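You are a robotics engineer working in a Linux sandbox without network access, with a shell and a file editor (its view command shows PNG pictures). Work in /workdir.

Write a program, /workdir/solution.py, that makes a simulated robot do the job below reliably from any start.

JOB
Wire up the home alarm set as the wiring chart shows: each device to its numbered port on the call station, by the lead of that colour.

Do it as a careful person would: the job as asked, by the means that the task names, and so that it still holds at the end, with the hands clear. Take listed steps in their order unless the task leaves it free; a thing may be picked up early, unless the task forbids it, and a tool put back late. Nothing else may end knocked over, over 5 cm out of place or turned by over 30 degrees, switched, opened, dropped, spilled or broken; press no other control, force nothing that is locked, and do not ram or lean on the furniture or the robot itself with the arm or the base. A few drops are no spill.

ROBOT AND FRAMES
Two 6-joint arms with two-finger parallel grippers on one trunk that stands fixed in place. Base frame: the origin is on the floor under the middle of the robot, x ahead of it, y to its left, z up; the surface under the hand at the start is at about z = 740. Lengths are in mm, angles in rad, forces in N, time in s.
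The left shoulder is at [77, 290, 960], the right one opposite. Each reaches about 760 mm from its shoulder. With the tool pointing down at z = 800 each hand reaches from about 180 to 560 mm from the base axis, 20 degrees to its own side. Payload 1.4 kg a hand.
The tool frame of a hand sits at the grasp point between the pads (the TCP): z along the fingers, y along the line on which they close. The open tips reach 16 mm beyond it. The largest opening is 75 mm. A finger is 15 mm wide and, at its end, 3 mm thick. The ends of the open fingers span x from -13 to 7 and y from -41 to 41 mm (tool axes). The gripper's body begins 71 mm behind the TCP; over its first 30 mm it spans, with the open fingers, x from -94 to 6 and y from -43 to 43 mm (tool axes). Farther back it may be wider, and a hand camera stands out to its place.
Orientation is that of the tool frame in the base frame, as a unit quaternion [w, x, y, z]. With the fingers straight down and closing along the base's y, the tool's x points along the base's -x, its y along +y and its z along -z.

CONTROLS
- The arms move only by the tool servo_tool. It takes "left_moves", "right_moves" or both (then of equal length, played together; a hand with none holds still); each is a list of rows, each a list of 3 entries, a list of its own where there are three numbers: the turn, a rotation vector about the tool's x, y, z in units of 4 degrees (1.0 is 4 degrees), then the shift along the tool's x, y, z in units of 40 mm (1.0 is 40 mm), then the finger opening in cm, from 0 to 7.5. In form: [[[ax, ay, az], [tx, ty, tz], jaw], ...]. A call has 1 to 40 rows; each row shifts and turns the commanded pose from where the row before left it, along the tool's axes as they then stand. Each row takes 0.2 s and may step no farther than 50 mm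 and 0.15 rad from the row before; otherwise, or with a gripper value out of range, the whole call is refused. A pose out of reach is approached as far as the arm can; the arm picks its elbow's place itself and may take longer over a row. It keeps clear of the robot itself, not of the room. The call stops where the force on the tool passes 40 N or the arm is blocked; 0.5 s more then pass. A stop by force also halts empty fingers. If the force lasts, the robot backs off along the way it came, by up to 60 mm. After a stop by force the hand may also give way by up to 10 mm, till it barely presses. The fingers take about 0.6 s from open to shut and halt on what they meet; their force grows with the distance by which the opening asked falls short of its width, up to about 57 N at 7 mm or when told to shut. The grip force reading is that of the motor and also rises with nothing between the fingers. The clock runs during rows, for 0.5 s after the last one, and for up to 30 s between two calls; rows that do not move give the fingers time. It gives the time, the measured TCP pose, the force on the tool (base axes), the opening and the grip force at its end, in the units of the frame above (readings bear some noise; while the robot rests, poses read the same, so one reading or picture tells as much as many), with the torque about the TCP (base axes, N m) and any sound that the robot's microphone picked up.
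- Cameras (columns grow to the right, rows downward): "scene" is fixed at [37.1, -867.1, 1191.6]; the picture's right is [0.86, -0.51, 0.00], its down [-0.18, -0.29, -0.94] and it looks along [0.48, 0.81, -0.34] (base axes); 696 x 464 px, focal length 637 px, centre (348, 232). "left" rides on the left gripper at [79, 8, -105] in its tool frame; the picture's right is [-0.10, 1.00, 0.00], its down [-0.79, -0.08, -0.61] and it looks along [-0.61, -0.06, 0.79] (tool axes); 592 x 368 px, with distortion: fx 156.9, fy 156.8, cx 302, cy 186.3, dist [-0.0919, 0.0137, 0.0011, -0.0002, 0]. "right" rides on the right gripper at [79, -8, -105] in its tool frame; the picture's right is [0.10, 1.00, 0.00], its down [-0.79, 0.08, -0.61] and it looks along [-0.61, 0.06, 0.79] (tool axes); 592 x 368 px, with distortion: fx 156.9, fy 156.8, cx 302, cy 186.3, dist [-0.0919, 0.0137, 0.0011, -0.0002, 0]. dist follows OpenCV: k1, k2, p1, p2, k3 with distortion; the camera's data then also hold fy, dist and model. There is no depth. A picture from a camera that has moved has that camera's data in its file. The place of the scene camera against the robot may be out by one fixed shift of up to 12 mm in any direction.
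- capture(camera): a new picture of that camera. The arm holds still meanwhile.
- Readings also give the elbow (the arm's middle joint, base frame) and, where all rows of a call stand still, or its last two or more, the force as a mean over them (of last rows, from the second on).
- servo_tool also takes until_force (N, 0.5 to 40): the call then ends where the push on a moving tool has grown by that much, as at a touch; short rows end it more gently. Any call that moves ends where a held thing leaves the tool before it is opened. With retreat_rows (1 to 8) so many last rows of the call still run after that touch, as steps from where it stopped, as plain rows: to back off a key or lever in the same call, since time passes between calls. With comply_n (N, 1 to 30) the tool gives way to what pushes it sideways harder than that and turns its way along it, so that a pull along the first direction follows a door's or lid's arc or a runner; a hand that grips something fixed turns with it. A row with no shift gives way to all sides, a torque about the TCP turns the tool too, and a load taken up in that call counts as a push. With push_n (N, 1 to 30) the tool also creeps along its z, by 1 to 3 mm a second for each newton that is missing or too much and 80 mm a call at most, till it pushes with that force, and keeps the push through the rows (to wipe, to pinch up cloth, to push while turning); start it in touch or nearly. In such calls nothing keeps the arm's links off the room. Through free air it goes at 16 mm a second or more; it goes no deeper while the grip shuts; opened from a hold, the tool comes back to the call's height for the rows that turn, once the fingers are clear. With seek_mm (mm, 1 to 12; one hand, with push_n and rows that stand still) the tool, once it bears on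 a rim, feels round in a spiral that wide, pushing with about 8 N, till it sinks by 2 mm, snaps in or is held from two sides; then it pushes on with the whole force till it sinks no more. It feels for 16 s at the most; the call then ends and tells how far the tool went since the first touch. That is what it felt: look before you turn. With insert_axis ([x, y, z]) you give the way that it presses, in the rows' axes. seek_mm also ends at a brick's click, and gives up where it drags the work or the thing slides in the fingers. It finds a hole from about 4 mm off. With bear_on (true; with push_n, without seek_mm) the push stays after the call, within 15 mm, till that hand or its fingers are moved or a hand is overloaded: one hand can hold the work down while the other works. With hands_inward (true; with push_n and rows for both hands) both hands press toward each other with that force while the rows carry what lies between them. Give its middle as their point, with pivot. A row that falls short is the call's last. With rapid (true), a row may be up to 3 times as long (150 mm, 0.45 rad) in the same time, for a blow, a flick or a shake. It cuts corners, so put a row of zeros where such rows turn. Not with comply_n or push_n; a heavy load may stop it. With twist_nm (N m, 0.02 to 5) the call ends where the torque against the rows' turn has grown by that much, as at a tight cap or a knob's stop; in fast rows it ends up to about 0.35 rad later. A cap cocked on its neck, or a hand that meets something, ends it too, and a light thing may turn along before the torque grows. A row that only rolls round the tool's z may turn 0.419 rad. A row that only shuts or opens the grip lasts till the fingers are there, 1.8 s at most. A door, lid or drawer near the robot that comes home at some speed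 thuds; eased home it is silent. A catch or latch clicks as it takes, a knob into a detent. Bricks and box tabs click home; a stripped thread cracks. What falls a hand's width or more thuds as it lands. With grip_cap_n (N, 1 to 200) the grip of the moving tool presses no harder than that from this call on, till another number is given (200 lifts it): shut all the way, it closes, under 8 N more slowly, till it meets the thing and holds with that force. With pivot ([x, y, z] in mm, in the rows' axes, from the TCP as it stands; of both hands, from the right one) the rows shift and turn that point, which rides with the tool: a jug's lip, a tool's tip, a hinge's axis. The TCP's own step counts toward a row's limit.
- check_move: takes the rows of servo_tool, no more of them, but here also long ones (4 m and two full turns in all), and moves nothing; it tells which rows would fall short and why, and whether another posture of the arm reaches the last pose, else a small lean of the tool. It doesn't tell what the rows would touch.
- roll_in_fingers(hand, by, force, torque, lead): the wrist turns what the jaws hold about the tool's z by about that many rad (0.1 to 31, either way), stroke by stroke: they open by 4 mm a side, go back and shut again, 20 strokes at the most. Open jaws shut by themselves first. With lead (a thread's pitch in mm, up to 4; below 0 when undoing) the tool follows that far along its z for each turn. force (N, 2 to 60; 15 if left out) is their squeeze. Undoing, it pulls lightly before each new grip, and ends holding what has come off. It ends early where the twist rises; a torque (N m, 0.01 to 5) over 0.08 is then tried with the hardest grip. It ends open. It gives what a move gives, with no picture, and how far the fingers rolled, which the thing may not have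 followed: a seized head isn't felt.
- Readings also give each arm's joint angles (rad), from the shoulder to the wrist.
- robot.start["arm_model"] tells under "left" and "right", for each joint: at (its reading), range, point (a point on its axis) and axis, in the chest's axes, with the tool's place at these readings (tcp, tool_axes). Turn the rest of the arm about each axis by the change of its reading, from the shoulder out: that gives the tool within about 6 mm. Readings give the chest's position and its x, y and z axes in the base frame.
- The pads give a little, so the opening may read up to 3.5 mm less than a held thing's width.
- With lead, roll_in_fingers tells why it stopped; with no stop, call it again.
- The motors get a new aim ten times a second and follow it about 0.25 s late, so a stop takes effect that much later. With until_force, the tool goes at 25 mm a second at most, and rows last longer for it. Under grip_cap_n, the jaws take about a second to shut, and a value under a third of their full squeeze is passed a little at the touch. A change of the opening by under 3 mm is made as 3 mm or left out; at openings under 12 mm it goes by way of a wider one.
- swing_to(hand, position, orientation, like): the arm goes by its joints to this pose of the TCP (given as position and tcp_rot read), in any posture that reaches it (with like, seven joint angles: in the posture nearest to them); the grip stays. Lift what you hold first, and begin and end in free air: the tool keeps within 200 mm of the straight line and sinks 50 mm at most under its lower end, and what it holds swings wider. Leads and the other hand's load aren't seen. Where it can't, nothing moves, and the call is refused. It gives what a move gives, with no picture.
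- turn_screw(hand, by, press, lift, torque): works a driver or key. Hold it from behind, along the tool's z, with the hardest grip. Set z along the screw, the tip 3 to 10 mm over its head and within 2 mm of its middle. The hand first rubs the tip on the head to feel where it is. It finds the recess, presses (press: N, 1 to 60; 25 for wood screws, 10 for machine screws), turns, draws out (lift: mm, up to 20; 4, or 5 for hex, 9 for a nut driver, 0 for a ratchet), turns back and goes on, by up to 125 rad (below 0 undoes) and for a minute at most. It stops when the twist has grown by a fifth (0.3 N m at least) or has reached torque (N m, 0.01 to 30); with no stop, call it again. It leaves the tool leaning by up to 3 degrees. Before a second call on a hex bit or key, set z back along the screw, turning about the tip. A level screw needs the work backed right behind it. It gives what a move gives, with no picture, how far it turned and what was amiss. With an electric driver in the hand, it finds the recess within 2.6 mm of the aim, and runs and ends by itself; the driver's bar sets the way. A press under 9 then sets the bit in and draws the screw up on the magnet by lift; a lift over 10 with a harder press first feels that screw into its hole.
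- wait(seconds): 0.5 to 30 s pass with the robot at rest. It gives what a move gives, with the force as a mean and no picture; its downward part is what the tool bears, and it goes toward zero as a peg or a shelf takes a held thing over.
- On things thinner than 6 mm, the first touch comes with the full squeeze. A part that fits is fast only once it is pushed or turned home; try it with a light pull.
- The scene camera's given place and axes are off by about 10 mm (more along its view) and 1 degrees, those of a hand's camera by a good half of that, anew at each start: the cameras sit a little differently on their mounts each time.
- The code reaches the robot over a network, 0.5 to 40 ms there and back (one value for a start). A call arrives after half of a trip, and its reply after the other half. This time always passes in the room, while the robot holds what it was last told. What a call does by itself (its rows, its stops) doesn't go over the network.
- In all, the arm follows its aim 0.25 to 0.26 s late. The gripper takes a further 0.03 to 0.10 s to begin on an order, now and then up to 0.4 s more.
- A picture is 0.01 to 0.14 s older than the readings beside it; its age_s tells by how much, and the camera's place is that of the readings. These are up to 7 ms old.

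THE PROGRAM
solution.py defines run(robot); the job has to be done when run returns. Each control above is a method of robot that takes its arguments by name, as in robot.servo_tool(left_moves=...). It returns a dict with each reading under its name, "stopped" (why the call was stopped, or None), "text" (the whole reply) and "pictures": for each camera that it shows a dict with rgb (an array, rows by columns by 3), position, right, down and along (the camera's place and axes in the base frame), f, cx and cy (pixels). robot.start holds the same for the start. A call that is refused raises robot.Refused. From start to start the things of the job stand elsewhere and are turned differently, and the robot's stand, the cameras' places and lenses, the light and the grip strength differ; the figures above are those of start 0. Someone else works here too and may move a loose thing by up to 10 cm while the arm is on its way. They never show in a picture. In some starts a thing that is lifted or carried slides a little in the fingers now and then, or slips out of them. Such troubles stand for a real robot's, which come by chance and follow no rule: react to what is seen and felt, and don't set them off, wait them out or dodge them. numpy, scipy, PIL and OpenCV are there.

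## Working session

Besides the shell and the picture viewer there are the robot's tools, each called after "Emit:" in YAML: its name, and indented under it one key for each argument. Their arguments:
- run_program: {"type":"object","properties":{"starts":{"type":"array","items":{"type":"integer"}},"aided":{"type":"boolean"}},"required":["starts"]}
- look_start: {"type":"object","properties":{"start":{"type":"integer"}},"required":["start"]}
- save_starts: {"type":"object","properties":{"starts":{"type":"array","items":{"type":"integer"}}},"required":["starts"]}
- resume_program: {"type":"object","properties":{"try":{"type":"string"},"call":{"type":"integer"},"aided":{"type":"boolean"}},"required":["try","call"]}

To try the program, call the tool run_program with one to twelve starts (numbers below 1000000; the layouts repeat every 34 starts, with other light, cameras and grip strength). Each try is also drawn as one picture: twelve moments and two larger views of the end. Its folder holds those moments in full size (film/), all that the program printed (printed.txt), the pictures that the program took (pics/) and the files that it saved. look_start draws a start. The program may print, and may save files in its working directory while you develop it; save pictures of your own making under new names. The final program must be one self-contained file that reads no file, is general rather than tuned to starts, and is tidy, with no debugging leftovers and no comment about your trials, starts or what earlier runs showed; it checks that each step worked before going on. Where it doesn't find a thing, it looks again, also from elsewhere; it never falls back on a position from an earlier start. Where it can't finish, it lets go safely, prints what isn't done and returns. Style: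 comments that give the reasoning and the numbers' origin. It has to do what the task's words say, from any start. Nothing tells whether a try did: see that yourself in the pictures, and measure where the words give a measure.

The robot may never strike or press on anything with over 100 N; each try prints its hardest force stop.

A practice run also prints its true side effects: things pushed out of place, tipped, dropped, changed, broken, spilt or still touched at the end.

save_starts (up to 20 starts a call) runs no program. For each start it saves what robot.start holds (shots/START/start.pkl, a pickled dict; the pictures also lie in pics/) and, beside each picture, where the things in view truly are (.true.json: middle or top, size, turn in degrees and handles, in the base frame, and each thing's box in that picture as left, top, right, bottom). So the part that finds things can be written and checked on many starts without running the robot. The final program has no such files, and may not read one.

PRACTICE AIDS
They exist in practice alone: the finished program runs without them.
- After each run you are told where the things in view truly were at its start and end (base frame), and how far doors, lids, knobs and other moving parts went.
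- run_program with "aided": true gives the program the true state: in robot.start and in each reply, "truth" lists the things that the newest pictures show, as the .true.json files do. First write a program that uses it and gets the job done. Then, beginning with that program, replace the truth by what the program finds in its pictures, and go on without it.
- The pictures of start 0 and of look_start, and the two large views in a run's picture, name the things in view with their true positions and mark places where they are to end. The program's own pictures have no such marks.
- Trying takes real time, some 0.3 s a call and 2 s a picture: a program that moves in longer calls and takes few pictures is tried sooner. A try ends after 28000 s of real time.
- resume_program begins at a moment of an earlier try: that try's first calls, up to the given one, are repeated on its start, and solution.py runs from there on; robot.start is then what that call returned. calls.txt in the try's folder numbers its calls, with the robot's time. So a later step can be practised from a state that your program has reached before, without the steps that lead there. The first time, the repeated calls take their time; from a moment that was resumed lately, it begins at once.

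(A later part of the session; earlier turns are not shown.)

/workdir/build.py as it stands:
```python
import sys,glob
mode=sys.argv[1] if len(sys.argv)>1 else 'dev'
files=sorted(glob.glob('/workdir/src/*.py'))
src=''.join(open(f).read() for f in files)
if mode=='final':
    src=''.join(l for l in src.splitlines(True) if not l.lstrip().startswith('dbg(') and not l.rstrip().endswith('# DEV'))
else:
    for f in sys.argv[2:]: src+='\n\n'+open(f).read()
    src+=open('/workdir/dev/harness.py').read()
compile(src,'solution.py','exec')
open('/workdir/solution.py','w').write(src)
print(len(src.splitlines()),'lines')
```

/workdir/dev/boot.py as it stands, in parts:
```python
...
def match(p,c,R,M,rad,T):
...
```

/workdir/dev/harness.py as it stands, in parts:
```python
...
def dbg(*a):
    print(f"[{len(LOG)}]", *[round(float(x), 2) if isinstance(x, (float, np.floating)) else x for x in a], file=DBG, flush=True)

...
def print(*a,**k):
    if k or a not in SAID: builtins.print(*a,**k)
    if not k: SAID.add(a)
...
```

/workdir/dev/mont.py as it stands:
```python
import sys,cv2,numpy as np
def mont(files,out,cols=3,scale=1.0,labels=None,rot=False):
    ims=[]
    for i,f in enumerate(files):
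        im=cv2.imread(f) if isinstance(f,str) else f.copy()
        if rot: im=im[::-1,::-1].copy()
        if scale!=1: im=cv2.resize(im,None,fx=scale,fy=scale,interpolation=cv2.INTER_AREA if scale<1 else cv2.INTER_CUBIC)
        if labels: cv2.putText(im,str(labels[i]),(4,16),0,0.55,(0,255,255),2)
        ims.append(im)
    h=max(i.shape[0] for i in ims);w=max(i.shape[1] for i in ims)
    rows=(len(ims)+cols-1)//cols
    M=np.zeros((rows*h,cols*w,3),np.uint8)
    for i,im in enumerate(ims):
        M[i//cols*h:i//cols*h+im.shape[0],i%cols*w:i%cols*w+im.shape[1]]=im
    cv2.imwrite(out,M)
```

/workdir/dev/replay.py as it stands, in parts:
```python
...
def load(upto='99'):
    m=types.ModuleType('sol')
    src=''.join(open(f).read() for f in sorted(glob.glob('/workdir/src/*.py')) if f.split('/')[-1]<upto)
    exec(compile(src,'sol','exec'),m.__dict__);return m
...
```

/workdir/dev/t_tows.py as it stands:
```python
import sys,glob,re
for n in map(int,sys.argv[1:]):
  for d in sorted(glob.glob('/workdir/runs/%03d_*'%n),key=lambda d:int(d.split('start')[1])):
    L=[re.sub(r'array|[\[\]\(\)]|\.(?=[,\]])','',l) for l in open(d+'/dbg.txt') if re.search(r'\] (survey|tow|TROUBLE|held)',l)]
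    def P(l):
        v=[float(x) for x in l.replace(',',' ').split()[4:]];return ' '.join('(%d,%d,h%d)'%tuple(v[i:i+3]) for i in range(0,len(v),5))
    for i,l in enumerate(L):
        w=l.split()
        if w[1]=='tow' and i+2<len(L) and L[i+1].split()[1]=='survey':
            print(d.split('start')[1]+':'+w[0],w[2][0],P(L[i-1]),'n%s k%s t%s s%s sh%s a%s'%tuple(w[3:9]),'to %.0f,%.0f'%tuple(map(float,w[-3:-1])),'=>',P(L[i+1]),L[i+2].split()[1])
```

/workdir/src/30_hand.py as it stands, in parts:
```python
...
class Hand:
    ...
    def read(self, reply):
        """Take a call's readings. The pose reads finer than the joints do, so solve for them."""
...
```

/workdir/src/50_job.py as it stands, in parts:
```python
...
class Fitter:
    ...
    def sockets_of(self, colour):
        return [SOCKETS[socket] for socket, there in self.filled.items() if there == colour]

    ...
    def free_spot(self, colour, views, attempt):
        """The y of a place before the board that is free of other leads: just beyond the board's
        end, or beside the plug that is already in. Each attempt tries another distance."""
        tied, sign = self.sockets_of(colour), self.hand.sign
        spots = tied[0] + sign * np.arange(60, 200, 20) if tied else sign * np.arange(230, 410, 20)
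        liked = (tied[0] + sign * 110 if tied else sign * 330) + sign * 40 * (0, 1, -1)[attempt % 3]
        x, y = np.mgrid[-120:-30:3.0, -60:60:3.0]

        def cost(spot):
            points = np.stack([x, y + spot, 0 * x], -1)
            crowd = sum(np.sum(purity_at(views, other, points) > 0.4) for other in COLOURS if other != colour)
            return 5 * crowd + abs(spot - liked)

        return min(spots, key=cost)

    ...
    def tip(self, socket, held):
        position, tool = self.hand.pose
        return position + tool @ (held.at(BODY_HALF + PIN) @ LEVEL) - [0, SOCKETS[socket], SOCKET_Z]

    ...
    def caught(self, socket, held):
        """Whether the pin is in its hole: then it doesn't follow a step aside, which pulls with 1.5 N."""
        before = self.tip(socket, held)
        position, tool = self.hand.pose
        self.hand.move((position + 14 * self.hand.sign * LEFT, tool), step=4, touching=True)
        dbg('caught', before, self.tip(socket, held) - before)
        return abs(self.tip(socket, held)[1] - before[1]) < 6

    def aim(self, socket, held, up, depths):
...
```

Emit:
run_program:
  starts: [8,23,19,26,4,10]
  aided: true

```text
start 8: the program ran to its end; ended at 519 s after 328 calls; force stops 0; side effects: none; picture: runs/025_start8/film.png
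truly, at the start (base frame, mm): green lead middle [599.0, 405.0, 747.0]; green plug middle [666.0, 488.0, 746.0], turned -52.0 degrees; green plug middle [698.0, 447.0, 746.0], turned -52.0 degrees; red lead middle [457.0, 420.0, 743.0]; yellow lead middle [518.0, -281.0, 743.0]; yellow plug middle [624.0, -259.0, 746.0], turned -92.0 degrees; yellow plug middle [623.0, -311.0, 746.0], turned -92.0 degrees; blue lead middle [526.0, -392.0, 743.0]; blue plug middle [631.0, -363.0, 746.0], turned -89.0 degrees; blue plug middle [632.0, -415.0, 746.0], turned -89.0 degrees; medicine cup middle [370.0, -490.0, 760.0], turned -90.0 degrees; air filter middle [395.0, -590.0, 754.0], turned -90.0 degrees; mist baffle middle [475.0, -480.0, 754.0], turned -90.0 degrees; chestnut bar middle [495.0, 730.0, 748.0], turned -2.0 degrees
truly, at the end (base frame, mm): green lead middle [384.0, 180.0, 768.0]; green plug middle [463.0, 72.0, 774.0], turned -91.0 degrees; green plug middle [463.0, 288.0, 774.0], turned -90.0 degrees; red lead middle [367.0, 160.0, 759.0]; red plug middle [463.0, 116.0, 774.0], turned -91.0 degrees; red plug middle [463.0, 200.0, 774.0], turned -90.0 degrees; yellow lead middle [366.0, -50.0, 760.0]; yellow plug middle [463.0, -88.0, 774.0], turned -90.0 degrees; yellow plug middle [463.0, -16.0, 774.0], turned -90.0 degrees; blue lead middle [386.0, -74.0, 766.0]; blue plug middle [463.0, -175.0, 774.0], turned -90.0 degrees; blue plug middle [463.0, 28.0, 774.0], turned -90.0 degrees; medicine cup middle [370.0, -490.0, 760.0], turned -90.0 degrees; mist baffle middle [475.0, -480.0, 754.0], turned -90.0 degrees; air filter middle [395.0, -590.0, 754.0], turned -90.0 degrees
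All eight plugs are home.

start 23: the program ran to its end; ended at 467 s after 308 calls; force stops 0; side effects: none; picture: runs/025_start23/film.png
truly, at the start (base frame, mm): green lead middle [590.0, 435.0, 743.0]; green plug middle [697.0, 451.0, 746.0], turned -94.0 degrees; green plug middle [693.0, 399.0, 746.0], turned -94.0 degrees; red lead middle [447.0, 396.0, 743.0]; red plug middle [556.0, 402.0, 746.0], turned -101.0 degrees; red plug middle [546.0, 351.0, 746.0], turned -101.0 degrees; yellow lead middle [344.0, -179.0, 742.0]; yellow plug middle [451.0, -159.0, 746.0], turned -93.0 degrees; yellow plug middle [449.0, -211.0, 746.0], turned -93.0 degrees; blue lead middle [617.0, -362.0, 743.0]; blue plug middle [683.0, -276.0, 746.0], turned -52.0 degrees; blue plug middle [715.0, -316.0, 746.0], turned -52.0 degrees; medicine cup middle [420.0, -490.0, 760.0], turned -90.0 degrees; air filter middle [445.0, -590.0, 754.0], turned -90.0 degrees; mist baffle middle [525.0, -480.0, 754.0], turned -90.0 degrees
truly, at the end (base frame, mm): green lead middle [436.0, 180.0, 766.0]; green plug middle [513.0, 72.0, 774.0], turned -90.0 degrees; green plug middle [513.0, 288.0, 774.0], turned -90.0 degrees; red lead middle [417.0, 158.0, 759.0]; red plug middle [513.0, 116.0, 774.0], turned -90.0 degrees; red plug middle [513.0, 200.0, 774.0], turned -90.0 degrees; yellow lead middle [416.0, -52.0, 759.0]; yellow plug middle [513.0, -88.0, 774.0], turned -90.0 degrees; yellow plug middle [513.0, -16.0, 774.0], turned -90.0 degrees; blue lead middle [436.0, -73.0, 766.0]; blue plug middle [513.0, -175.0, 774.0], turned -90.0 degrees; blue plug middle [513.0, 28.0, 774.0], turned -90.0 degrees; medicine cup middle [420.0, -490.0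, 760.0], turned -90.0 degrees; mist baffle middle [525.0, -480.0, 754.0], turned -90.0 degrees; air filter middle [445.0, -590.0, 754.0], turned -90.0 degrees
All eight plugs are home.

start 19: the program ran to its end; ended at 662 s after 398 calls; force stops 1, the hardest at 40 N; side effects: none; picture: runs/025_start19/film.png
truly, at the start (base frame, mm): green lead middle [581.0, 283.0, 743.0]; green plug middle [656.0, 309.0, 746.0], turned -51.0 degrees; green plug middle [689.0, 269.0, 746.0], turned -51.0 degrees; red lead middle [320.0, 243.0, 743.0]; red plug middle [426.0, 272.0, 746.0], turned -89.0 degrees; red plug middle [427.0, 220.0, 746.0], turned -89.0 degrees; yellow lead middle [271.0, -250.0, 741.0]; yellow plug middle [377.0, -273.0, 746.0], turned -115.0 degrees; yellow plug middle [355.0, -320.0, 746.0], turned -115.0 degrees; blue lead middle [611.0, -366.0, 743.0]; chestnut bar middle [495.0, 680.0, 748.0], turned -2.0 degrees; wiring chart middle [728.0, -114.0, 873.0], turned -82.0 degrees
truly, at the end (base frame, mm): green lead middle [385.0, 114.0, 765.0]; green plug middle [463.0, 238.0, 774.0], turned -89.0 degrees; green plug middle [463.0, 22.0, 774.0], turned 90.0 degrees; red lead middle [367.0, 108.0, 759.0]; red plug middle [463.0, 66.0, 774.0], turned -90.0 degrees; red plug middle [463.0, 150.0, 774.0], turned -90.0 degrees; yellow lead middle [366.0, -100.0, 759.0]; yellow plug middle [463.0, -138.0, 774.0], turned -90.0 degrees; yellow plug middle [463.0, -66.0, 774.0], turned -90.0 degrees; blue lead middle [388.0, -123.0, 765.0]; blue plug middle [463.0, -225.0, 774.0], turned -90.0 degrees; blue plug middle [463.0, -22.0, 774.0], turned -90.0 degrees; medicine cup middle [370.0, -540.0, 760.0],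 turned -90.0 degrees; mist baffle middle [475.0, -530.0, 754.0], turned -90.0 degrees; air filter middle [395.0, -640.0, 754.0], turned -90.0 degrees; chestnut bar middle [495.0, 680.0, 748.0], turned -2.0 degrees
the green cord is no longer where it was seen; trying again
All eight plugs are home.

start 26: the program ran to its end; ended at 596 s after 384 calls; force stops 0; side effects: none; picture: runs/025_start26/film.png
truly, at the start (base frame, mm): green lead middle [649.0, 316.0, 743.0]; green plug middle [748.0, 278.0, 746.0], turned -119.0 degrees; green plug middle [722.0, 232.0, 746.0], turned -119.0 degrees; red lead middle [484.0, 276.0, 743.0]; red plug middle [586.0, 315.0, 746.0], turned -83.0 degrees; yellow lead middle [279.0, -362.0, 741.0]; yellow plug middle [387.0, -374.0, 746.0], turned -110.0 degrees; yellow plug middle [369.0, -423.0, 746.0], turned -110.0 degrees; blue lead middle [396.0, -439.0, 743.0]; blue plug middle [497.0, -392.0, 746.0], turned -101.0 degrees; blue plug middle [487.0, -443.0, 746.0], turned -101.0 degrees; chestnut bar middle [495.0, 630.0, 748.0], turned -2.0 degrees; wiring chart middle [710.0, -128.0, 873.0], turned -91.0 degrees; medicine cup middle [370.0, -590.0, 760.0], turned -90.0 degrees
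truly, at the end (base frame, mm): green lead middle [390.0, 79.0, 765.0]; green plug middle [463.0, -28.0, 774.0], turned -90.0 degrees; green plug middle [463.0, 188.0, 774.0], turned -89.0 degrees; red lead middle [367.0, 58.0, 760.0]; red plug middle [463.0, 16.0, 774.0], turned -90.0 degrees; red plug middle [463.0, 100.0, 774.0], turned -90.0 degrees; yellow lead middle [367.0, -150.0, 758.0]; yellow plug middle [463.0, -188.0, 774.0], turned -90.0 degrees; yellow plug middle [463.0, -116.0, 774.0], turned -90.0 degrees; blue lead middle [399.0, -174.0, 767.0]; blue plug middle [463.0, -72.0, 774.0], turned -89.0 degrees; blue plug middle [463.0, -274.0, 774.0], turned -91.0 degrees; medicine cup middle [370.0, -590.0, 760.0], turned -90.0 degrees; mist baffle middle [475.0, -580.0, 754.0], turned -90.0 degrees; air filter middle [395.0, -690.0, 754.0], turned -90.0 degrees; chestnut bar middle [495.0, 630.0, 748.0], turned -2.0 degrees
truly, parts that move: red mailer right inner wall turns from 90 (shut) to 0 (open) degrees: 0 at the start, 0 to 0 on the way, 0 at the end
the pin has missed the port 2 socket; trying again
All eight plugs are home.

start 4: the program ran to its end; ended at 588 s after 373 calls; force stops 0; side effects: none; picture: runs/025_start4/film.png
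truly, at the start (base frame, mm): green lead middle [573.0, 373.0, 745.0]; green plug middle [666.0, 407.0, 746.0], turned -70.0 degrees; green plug middle [684.0, 358.0, 746.0], turned -70.0 degrees; red lead middle [513.0, 378.0, 743.0]; red plug middle [616.0, 344.0, 746.0], turned -122.0 degrees; red plug middle [589.0, 300.0, 746.0], turned -122.0 degrees; yellow lead middle [273.0, -361.0, 741.0]; yellow plug middle [375.0, -323.0, 746.0], turned -83.0 degrees; yellow plug middle [381.0, -375.0, 746.0], turned -83.0 degrees; blue lead middle [558.0, -307.0, 743.0]; blue plug middle [669.0, -324.0, 746.0], turned -126.0 degrees; blue plug middle [639.0, -366.0, 746.0], turned -126.0 degrees; chestnut bar middle [495.0, 680.0, 748.0], turned -2.0 degrees
truly, at the end (base frame, mm): green lead middle [399.0, 127.0, 767.0]; green plug middle [463.0, 238.0, 774.0], turned -89.0 degrees; green plug middle [463.0, 22.0, 774.0], turned -91.0 degrees; red lead middle [375.0, 99.0, 758.0]; red plug middle [463.0, 150.0, 774.0], turned -90.0 degrees; red plug middle [463.0, 66.0, 774.0], turned -91.0 degrees; yellow lead middle [368.0, -98.0, 757.0]; yellow plug middle [463.0, -138.0, 774.0], turned -90.0 degrees; yellow plug middle [463.0, -66.0, 774.0], turned -90.0 degrees; blue lead middle [398.0, -122.0, 767.0]; blue plug middle [463.0, -22.0, 774.0], turned -89.0 degrees; blue plug middle [463.0, -225.0, 774.0], turned -91.0 degrees; medicine cup middle [370.0, -540.0, 760.0], turned -90.0 degrees; mist baffle middle [475.0, -530.0, 754.0], turned -90.0 degrees; air filter middle [395.0, -640.0, 754.0], turned -90.0 degrees; chestnut bar middle [495.0, 680.0, 748.0], turned -2.0 degrees
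the blue plug is no longer where it was seen; trying again
All eight plugs are home.

start 10: the program ran to its end; ended at 623 s after 393 calls; force stops 0; side effects: none; picture: runs/025_start10/film.png
truly, at the start (base frame, mm): green lead middle [493.0, 485.0, 743.0]; green plug middle [598.0, 455.0, 746.0], turned -120.0 degrees; green plug middle [572.0, 410.0, 746.0], turned -120.0 degrees; red lead middle [369.0, 388.0, 743.0]; red plug middle [477.0, 403.0, 746.0], turned -96.0 degrees; red plug middle [472.0, 351.0, 746.0], turned -96.0 degrees; yellow lead middle [468.0, -312.0, 743.0]; yellow plug middle [558.0, -251.0, 746.0], turned -69.0 degrees; yellow plug middle [577.0, -300.0, 746.0], turned -69.0 degrees; blue lead middle [602.0, -297.0, 743.0]; blue plug middle [674.0, -217.0, 746.0], turned -90.0 degrees; blue plug middle [674.0, -269.0, 746.0], turned -90.0 degrees; medicine cup middle [370.0, -490.0, 760.0], turned -90.0 degrees; air filter middle [395.0, -590.0, 754.0], turned -90.0 degrees; mist baffle middle [475.0, -480.0, 754.0], turned -90.0 degrees
truly, at the end (base frame, mm): green lead middle [387.0, 180.0, 767.0]; green plug middle [463.0, 72.0, 774.0], turned -90.0 degrees; green plug middle [463.0, 288.0, 774.0], turned -90.0 degrees; red lead middle [383.0, 125.0, 757.0]; red plug middle [462.0, 200.0, 774.0], turned -89.0 degrees; red plug middle [463.0, 116.0, 774.0], turned -91.0 degrees; yellow lead middle [369.0, -61.0, 759.0]; yellow plug middle [463.0, -88.0, 774.0], turned -90.0 degrees; yellow plug middle [463.0, -16.0, 774.0], turned -90.0 degrees; blue lead middle [373.0, -80.0, 761.0]; blue plug middle [463.0, 28.0, 774.0], turned -90.0 degrees; blue plug middle [463.0, -175.0, 774.0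], turned -90.0 degrees; medicine cup middle [370.0, -490.0, 760.0], turned -90.0 degrees; mist baffle middle [475.0, -480.0, 754.0], turned -90.0 degrees; air filter middle [395.0, -590.0, 754.0], turned -90.0 degrees
All eight plugs are home.
```

```bash
cd /workdir && cp -r src src_v3; python dev/sum.py 25; python dev/t_tows.py 25
```

```text
4: 13:tow r 26:handy 1 21 46:no S 55:tow r S 95:tow g 108:handy 1 30 S 137:tow g S S S 244:tow b 257:handy 1 21 276:MISS S 292:tow b 305:tow b 322:<the blue plug is no longer where it was seen> S (373 calls)
8: 13:tow r S S 82:tow g 115:no 117:no S S 171:tow y S S 242:tow b S S (328 calls)
10: 13:handy 1 30 33:no 35:no 41:gap5.8/0.98 S 53:tow r S 95:tow g 111:handy 0 21 133:no 135:no 141:gap5.2/0.89 146:no 148:no S S 204:tow y S S 279:tow b 292:handy 1 30 S 321:tow b 334:tow b S (393 calls)
19: S S 67:tow g 69:<the green cord is no longer where it was seen> 76:tow g 78:<the green cord is no longer where it was seen> 85:tow g 100:tow g 117:handy 1 30 137:no S 146:tow g 159:tow g 174:tow g 189:handy 0 21 194:stop(force) 211:no 213:no 219:gap7.0/0.74 224:no 226:no S S S 309:tow b S S (398 calls)
23: 13:tow r S S 84:tow g S S S S 224:tow b S S (308 calls)
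26: 11:tow r S S 80:tow g S 144:MISS 152:MISS 165:no 166:<the pin has missed the port 2 socket> 174:gap1.3/-0.01 176:gap2.8/-0.0 S S 241:tow y S 283:handy 1 21 303:no S 312:tow b 325:tow b S (384 calls)
ctl mean [-0.3 -0.  -0.3] sd [1. 1. 1.] max [3.6 2.9 2.7]
down mean [ 0.1 -0.   2.9] sd [1.  1.1 0.9] bad 1 of 81
4:13 r (110,302,h-32) (138,345,h-30) n1 k29 t10 s0 sh1 a50 to -176,400 => (-40,333,h-8) (-54,367,h-23) held
4:55 r (-71,281,h67) n0 k7 t10 s0 sh1 a0 to -88,330 => (-77,330,h60) held
4:95 g (-10,284,h86) (-49,281,h80) n1 k17 t10 s25 sh1 a50 to -137,265 => (-109,286,h81) (-10,281,h86) held
4:137 g (-6,280,h87) n0 k1 t0 s0 sh1 a0 to -58,338 => (-71,324,h55) held
4:244 b (160,-362,h-35) (193,-322,h-35) n1 k25 t25 s0 sh1 a50 to -169,-393 => (-74,-340,h15) (-49,-322,h-1) held
4:292 b (-46,-314,h-78) n0 k7 t10 s0 sh1 a0 to -88,-325 => (-75,-338,h-71) tow
4:305 b (-75,-338,h-71) n0 k9 t10 s0 sh1 a0 to -98,-365 => (-44,-362,h-56) (-20,-344,h-43) TROUBLE
8:13 r (88,319,h-12) n0 k23 t10 s0 sh1 a50 to -167,267 => (-78,288,h12) (-62,361,h12) held
8:82 g (190,437,h36) (223,395,h34) n1 k25 t25 s0 sh1 a50 to -177,410 => (-75,371,h-19) (-49,338,h-4) held
8:171 y (141,-359,h-2) (143,-307,h-2) n1 k25 t10 s0 sh1 a50 to -177,-409 => (-67,-380,h18) (-49,-323,h10) held
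8:242 b (150,-411,h2) n0 k25 t10 s0 sh1 a50 to -177,-252 => (-70,-377,h-31) (-76,-305,h-34) held
10:53 r (-76,261,h67) n0 k9 t10 s0 sh1 a0 to -98,250 => (-82,265,h63) held
10:95 g (96,361,h-30) (122,407,h-30) (107,356,h-26) n1 k25 t10 s0 sh1 a50 to -177,406 => (-46,358,h5) (-69,384,h-13) held
10:204 y (80,-301,h21) (97,-350,h20) n0 k25 t10 s0 sh1 a50 to -165,-259 => (-12,-329,h-3) (-61,-296,h-26) held
10:279 b (195,-318,h0) n0 k25 t42 s0 sh1 a50 to -166,-234 => (-33,-270,h-64) (-45,-315,h-56) held
10:321 b (-16,-268,h-75) n0 k31 t10 s0 sh0 a0 to -166,-302 => (-50,-241,h-41) tow
10:334 b (-50,-241,h-41) n0 k19 t25 s0 sh1 a0 to -118,-406 => (-94,-305,h33) held
19:85 g (180,306,h39) n0 k37 t42 s25 sh1 a50 to -177,240 => (-50,307,h69) (-14,284,h73) tow
19:100 g (-50,307,h69) (-14,284,h73) n0 k17 t42 s0 sh1 a50 to -124,189 => (-37,314,h48) (-65,180,h13) held
19:146 g (-65,180,h10) n0 k15 t10 s0 sh1 a0 to -118,358 => (-122,297,h-132) tow
19:159 g (-122,297,h-132) n0 k11 t10 s0 sh1 a0 to -107,376 => (-80,371,h35) tow
19:174 g (-80,371,h35) n0 k5 t10 s25 sh1 a0 to -78,298 => (-69,303,h18) held
19:309 b (205,-444,h-35) (235,-402,h-36) n1 k29 t10 s0 sh1 a50 to -197,-407 => (-63,-372,h12) (-51,-343,h1) held
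23:13 r (34,355,h-12) (23,308,h-11) n1 k25 t10 s0 sh1 a50 to -177,410 => (-73,388,h-13) (-60,317,h-14) held
23:84 g (170,400,h-4) (166,348,h-5) n0 k27 t10 s0 sh1 a50 to -187,257 => (-72,301,h28) (-65,352,h20) held
23:224 b (155,-327,h38) (187,-367,h38) n0 k25 t25 s0 sh1 a50 to -178,-252 => (-66,-354,h-20) (-73,-287,h-22) held
26:11 r (107,363,h7) (114,313,h7) n1 k25 t10 s0 sh1 a50 to -177,406 => (-72,378,h-20) (-59,324,h-12) held
26:80 g (244,285,h-29) (271,329,h-30) n1 k29 t25 s25 sh1 a50 to -186,404 => (-27,349,h11) (-50,385,h1) held
26:241 y (-107,-372,h-20) n0 k7 t10 s0 sh1 a0 to -88,-238 => (-66,-243,h-25) held
26:312 b (-17,-318,h-77) n0 k7 t10 s0 sh1 a0 to -88,-325 => (-58,-347,h-73) tow
26:325 b (-58,-347,h-73) n0 k9 t10 s0 sh1 a0 to -98,-365 => (-77,-383,h-68) held
```

```bash
cd /workdir && cat > dev/d.py <<'E'
import sys,pickle,re;import numpy as np
np.set_printoptions(precision=1,suppress=True,linewidth=200)
n,s=map(int,sys.argv[1].split(':'));a,b=map(int,sys.argv[2:4]);name=sys.argv[4] if len(sys.argv)>4 else None
d='/workdir/runs/%03d_start%d'%(n,s);D=pickle.load(open(d+'/log.pkl','rb'));L={}
for l in open(d+'/dbg.txt'):
    m=re.match(r'\[(\d+)\]\s+(.*)',l)
    if m:L.setdefault(int(m[1]),[]).append(re.sub(r'\s+',' ',re.sub(r'array','',m[2]))[:170])
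last=None
for k in range(a,b+1):
    e=D['log'][k-1];o=[x for x in L.get(k,[]) if not x.startswith('tip ctl')]
    if name and e['name']=='capture':
        T=[(t['centre'],t['yaw'],t['tilt']) for t in e['r'].get('truth',[]) if t['name']==name+' plug']
        T=' '.join('<%d,%d,%d y%d t%d>'%(*t[0],t[1],t[2]) for t in T)
        if T!=last:o.append(T)
        last=T
    if o:print(k,' | '.join(o))
E
python dev/d.py 25:26 120 168 green; python dev/d.py 25:19 186 200 green; python - <<'E'
import pickle,numpy as np
D=pickle.load(open('/workdir/runs/025_start19/log.pkl','rb'))
for k in range(190,197):
    e=D['log'][k-1];r=e['r']
    if 'left_position' in r: print(k,e['name'],len(e['kw'].get('left_moves',[])),r['left_position'],r['left_force'],r['left_joint angles'],r['left_elbow'])
print(D['log'][193]['r']['text'][:600])
E
```

```text
121 gap door [ 0.2 1.2 -1. ] 0.84 5 | <435,332,746 y-57 t90> <463,188,774 y-90 t89>
123 survey green 1 [(([-44., 381.]), 33, 0.92, 47)] | handy 0 30.0
125 hover 0 [(([1.8, 3.5]), 0, 0.91)]
128 down [-0.1 -0.2 2. ] [-1.7 -2.4 7.5]
130 held [ 11.7 -0. -10.6] -0.89 10.5 | <434,337,748 y-57 t89> <463,188,774 y-90 t89>
133 <423,-25,772 y-90 t89> <463,188,774 y-90 t90>
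135 tip [-14.4 -0.6 1.9] 10.5 11 | <433,-29,778 y-90 t90> <463,188,774 y-90 t90>
137 tip [-9.5 1. 1.7] 10.5 12 | <438,-27,778 y-90 t89> <463,188,774 y-90 t90>
139 tip [-3.7 1.3 2.2] 10.5 12 | <444,-27,778 y-90 t89> <463,188,774 y-90 t90>
141 tip [-3.5 0.8 2.5] 10.5 12 | AIMED port 2 [-3.5 0.8 2.5]
142 tip [ 2.9 0.2 -0.8] [-5.1 4.3 1.9]
143 pushed 9 9 [ 3.5 0.2 -0.4] [-4.3 3. 0.2] True
144 caught [ 3.5 0.2 -0.4] [-0.4 14.8 -3. ] | MISS [ 3.1 15. -3.3]
147 tip [-10.6 -0.2 1.1] 10.5 11 | <437,-28,777 y-90 t89> <463,188,774 y-90 t90>
149 tip [-2.6 -1.1 5.5] 10.5 12 | AIMED port 2 [-2.6 -1.1 5.5] | <445,-29,781 y-90 t90> <463,188,774 y-90 t90>
150 tip [ 0.9 -0.6 2.3] [-5.6 4.9 2.4]
151 pushed 9 9 [ 1.6 -0.8 2.5] [-4.3 1.7 2.3] True
152 caught [ 1.6 -0.8 2.5] [-0.6 13.5 -2. ] | MISS [ 1. 12.7 0.6]
155 tip [-6.6 0.2 1.8] 10.5 12 | <441,-28,778 y-90 t90> <463,188,774 y-90 t90>
157 tip [-2.9 -0.5 1.7] 10.5 12 | <445,-29,777 y-90 t90> <463,188,774 y-90 t90>
159 tip [-3. -1.2 1.2] 10.5 12
161 tip [-4.7 0.8 -1.2] 10.5 12 | AIMED port 2 [-4.7 0.8 -1.2] | <443,-27,775 y-90 t89> <463,188,774 y-90 t90>
162 tip [ 3.6 0.7 -2. ] [-5.2 5.4 1.1]
163 pushed 9 9 [ 6.5 0.8 -1.1] [-4.8 3. 0.3] True
164 caught [ 6.5 0.8 -1.1] [-4.1 5.2 -1.3]
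165 pushed 26 26 [ 2.3 5.8 -1.8] [-6.9 7. 1. ] False
166 caught [ 2.3 5.8 -1.8] [-0.3 14.2 -2.3] | TROUBLE the pin has missed the port 2 socket
187 <463,238,774 y-90 t90> <407,304,748 y107 t82>
189 survey green 2 [(([-69., 303.]), 18, 1.0, 47)] | handy 0 21.0
191 hover 6 [(([-1.5, 0.2]), -3, 0.87)]
194 ! servo_tool stopped in row 5 (left hand): the force on the tool passed its limit at 40 N (the readings are from after the stop); the commanded pose is now the measured o | down [0.5 0.6 2.3] [-1.4 0.1 3.4]
196 held [ 12.5 -0. -10.9] 0.11 10.5 | <463,238,774 y-90 t90> <407,305,748 y107 t82>
199 <463,238,774 y-89 t90> <426,28,772 y92 t81>
190 servo_tool 8 [394.3, 296.2, 855.4] [4.5, 0.7, -0.6] [0.129, -0.014, 0.0, 2.525, -0.08, 1.892, 0.323] [76.1, 297.9, 1224.0]
192 servo_tool 9 [391.8, 302.6, 765.5] [0.4, -1.3, 2.1] [0.099, 0.368, 0.0, 2.662, -0.627, 1.855, 0.272] [175.0, 288.9, 1205.9]
194 servo_tool 5 [394.3, 301.7, 753.6] [-1.4, 0.1, 3.4] [0.101, 0.436, 0.0, 2.651, -0.682, 1.857, 0.279] [191.1, 287.1, 1199.0]
195 servo_tool 4 [394.3, 302.3, 753.9] [0.1, -0.8, 0.3] [0.101, 0.436, 0.0, 2.653, -0.682, 1.861, 0.278] [191.1, 287.1, 1199.0]
time: 322.7
left_position: [394.3, 301.7, 753.6]
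left_tcp_rot: [0.375, -0.133, 0.915, 0.064]
left_force: [-1.4, 0.1, 3.4]
left_ft_torque: [0.03, 0.12, 0.02]
left_grip_width: 21.1
left_finger_force: 0.0
left_joint angles: [0.101, 0.436, 0.0, 2.651, -0.682, 1.857, 0.279]
left_elbow: [191.1, 287.1, 1199.0]
right_position: [309.4, -381.4, 963.9]
right_tcp_rot: [0.079, -0.002, 0.997, 0.006]
right_force: [0.0, 0.6, -0.8]
right_ft_torque: [-0.01, -0.02, -0.01]
right_grip_width: 74.9
right_finger_force: 0.1
right_joint angles: [-0.304, -0.012, 0.0, 1.887, 1.121, 1.511, -0.302]
right_elbow: [75.9, -304
```

```bash
cd /workdir && cat > dev/t_caught.py <<'E'
import sys,glob,re;import numpy as np
np.set_printoptions(precision=1,suppress=True,linewidth=200)
A=[]
for n in map(int,sys.argv[1:]):
  for d in glob.glob('/workdir/runs/%03d_*'%n):
    L=open(d+'/dbg.txt').read().splitlines()
    for i,l in enumerate(L):
        if '] caught' in l:
            v=[float(x) for x in re.findall(r'-?\d+\.\d*',l)]
            pre='pushed 9' in L[i-1]
            nxt=[x for x in L[i+1:i+5] if 'pushed 26' in x or 'MISS' in x or 'gap' in x or 'TROUBLE' in x]
            aim=[float(x) for x in re.findall(r'-?\d+\.\d*',L[i-2])][:3] if pre else [0,0,0]
            A.append([pre,*v,*aim,int(bool(nxt) and nxt[0].endswith('True') and 'pushed' in nxt[0])])
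A=np.array(A);P=A[A[:,0]==1];i=np.abs(P[:,5])<6
for name,B in(('pre in',P[i]),('pre miss',P[~i]),('after push',A[A[:,0]==0])):
    print(name,len(B));
    if len(B): print('  before',np.percentile(B[:,1],[0,10,50,90,100]),'dx',np.percentile(B[:,4],[0,10,50,90,100]),'dy',np.percentile(np.abs(B[:,5]),[0,10,50,90,95,100]),'entry x',np.percentile(B[:,7],[0,10,50,90,100]),'snap',B[:,-1].mean().round(2))
E
python dev/t_caught.py 25; python dev/m.py 4 h 25:19 66 68 77 86
```

```text
pre in 49
  before [4.1 5.  6.8 8.  9.6] dx [-4.1 -1.4  0.   0.3  0.6] dy [0.4 0.7 1.  1.8 2.6 5.2] entry x [-1.  -0.   1.4  2.8  3.8] snap 0.84
pre miss 3
  before [1.6 2.  3.5 3.9 4. ] dx [-3.5 -2.9 -0.6 -0.4 -0.4] dy [ 9.3 10.1 13.5 14.5 14.7 14.8] entry x [0.9 1.2 2.4 2.8 2.9] snap 0.0
after push 16
  before [ 2.3  7.9 10.  12.9 13.7] dx [-0.9 -0.5 -0.2  0.6  1.1] dy [ 0.7  0.9  2.6  3.2  6.  14.2] entry x [0. 0. 0. 0. 0.] snap 0.19
```

View /workdir/view/m.png

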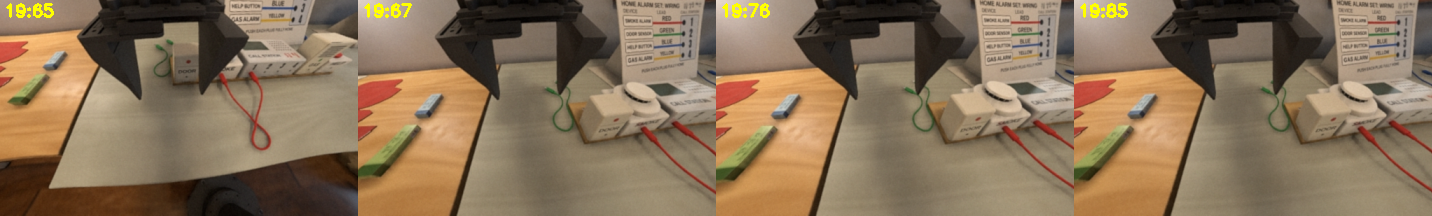

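```bash
cd /workdir && python - <<'E'
p='src/50_job.py';s=open(p).read()
def rep(a,b):
    global s
    assert s.count(a)==1,(s.count(a),a)
    s=s.replace(a,b)
rep('''        return abs(self.tip(socket, held)[1] - before[1]) < 6
''','''        return np.linalg.norm((self.tip(socket, held) - before)[:2]) < 5
''')
rep('''        end, or beside the plug that is already in. Each attempt tries another distance."""
        tied, sign = self.sockets_of(colour), self.hand.sign
        spots = tied[0] + sign * np.arange(60, 200, 20) if tied else sign * np.arange(230, 410, 20)
        liked = (tied[0] + sign * 110 if tied else sign * 330) + sign * 40 * (0, 1, -1)[attempt % 3]
''','''        end, or a hand's length beside the plug that is already in, since the cord will swing the
        loose one round to point away from that. Each attempt tries another distance."""
        tied, sign = self.sockets_of(colour), self.hand.sign
        spots = tied[0] + sign * np.arange(60, 210, 20) if tied else sign * np.arange(230, 410, 20)
        liked = (tied[0] + sign * 175 if tied else sign * 330) + sign * 25 * (0, 1, -1)[attempt % 3]
''')
open(p,'w').write(s)
E
python build.py dev
```

```text
1228 lines
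```

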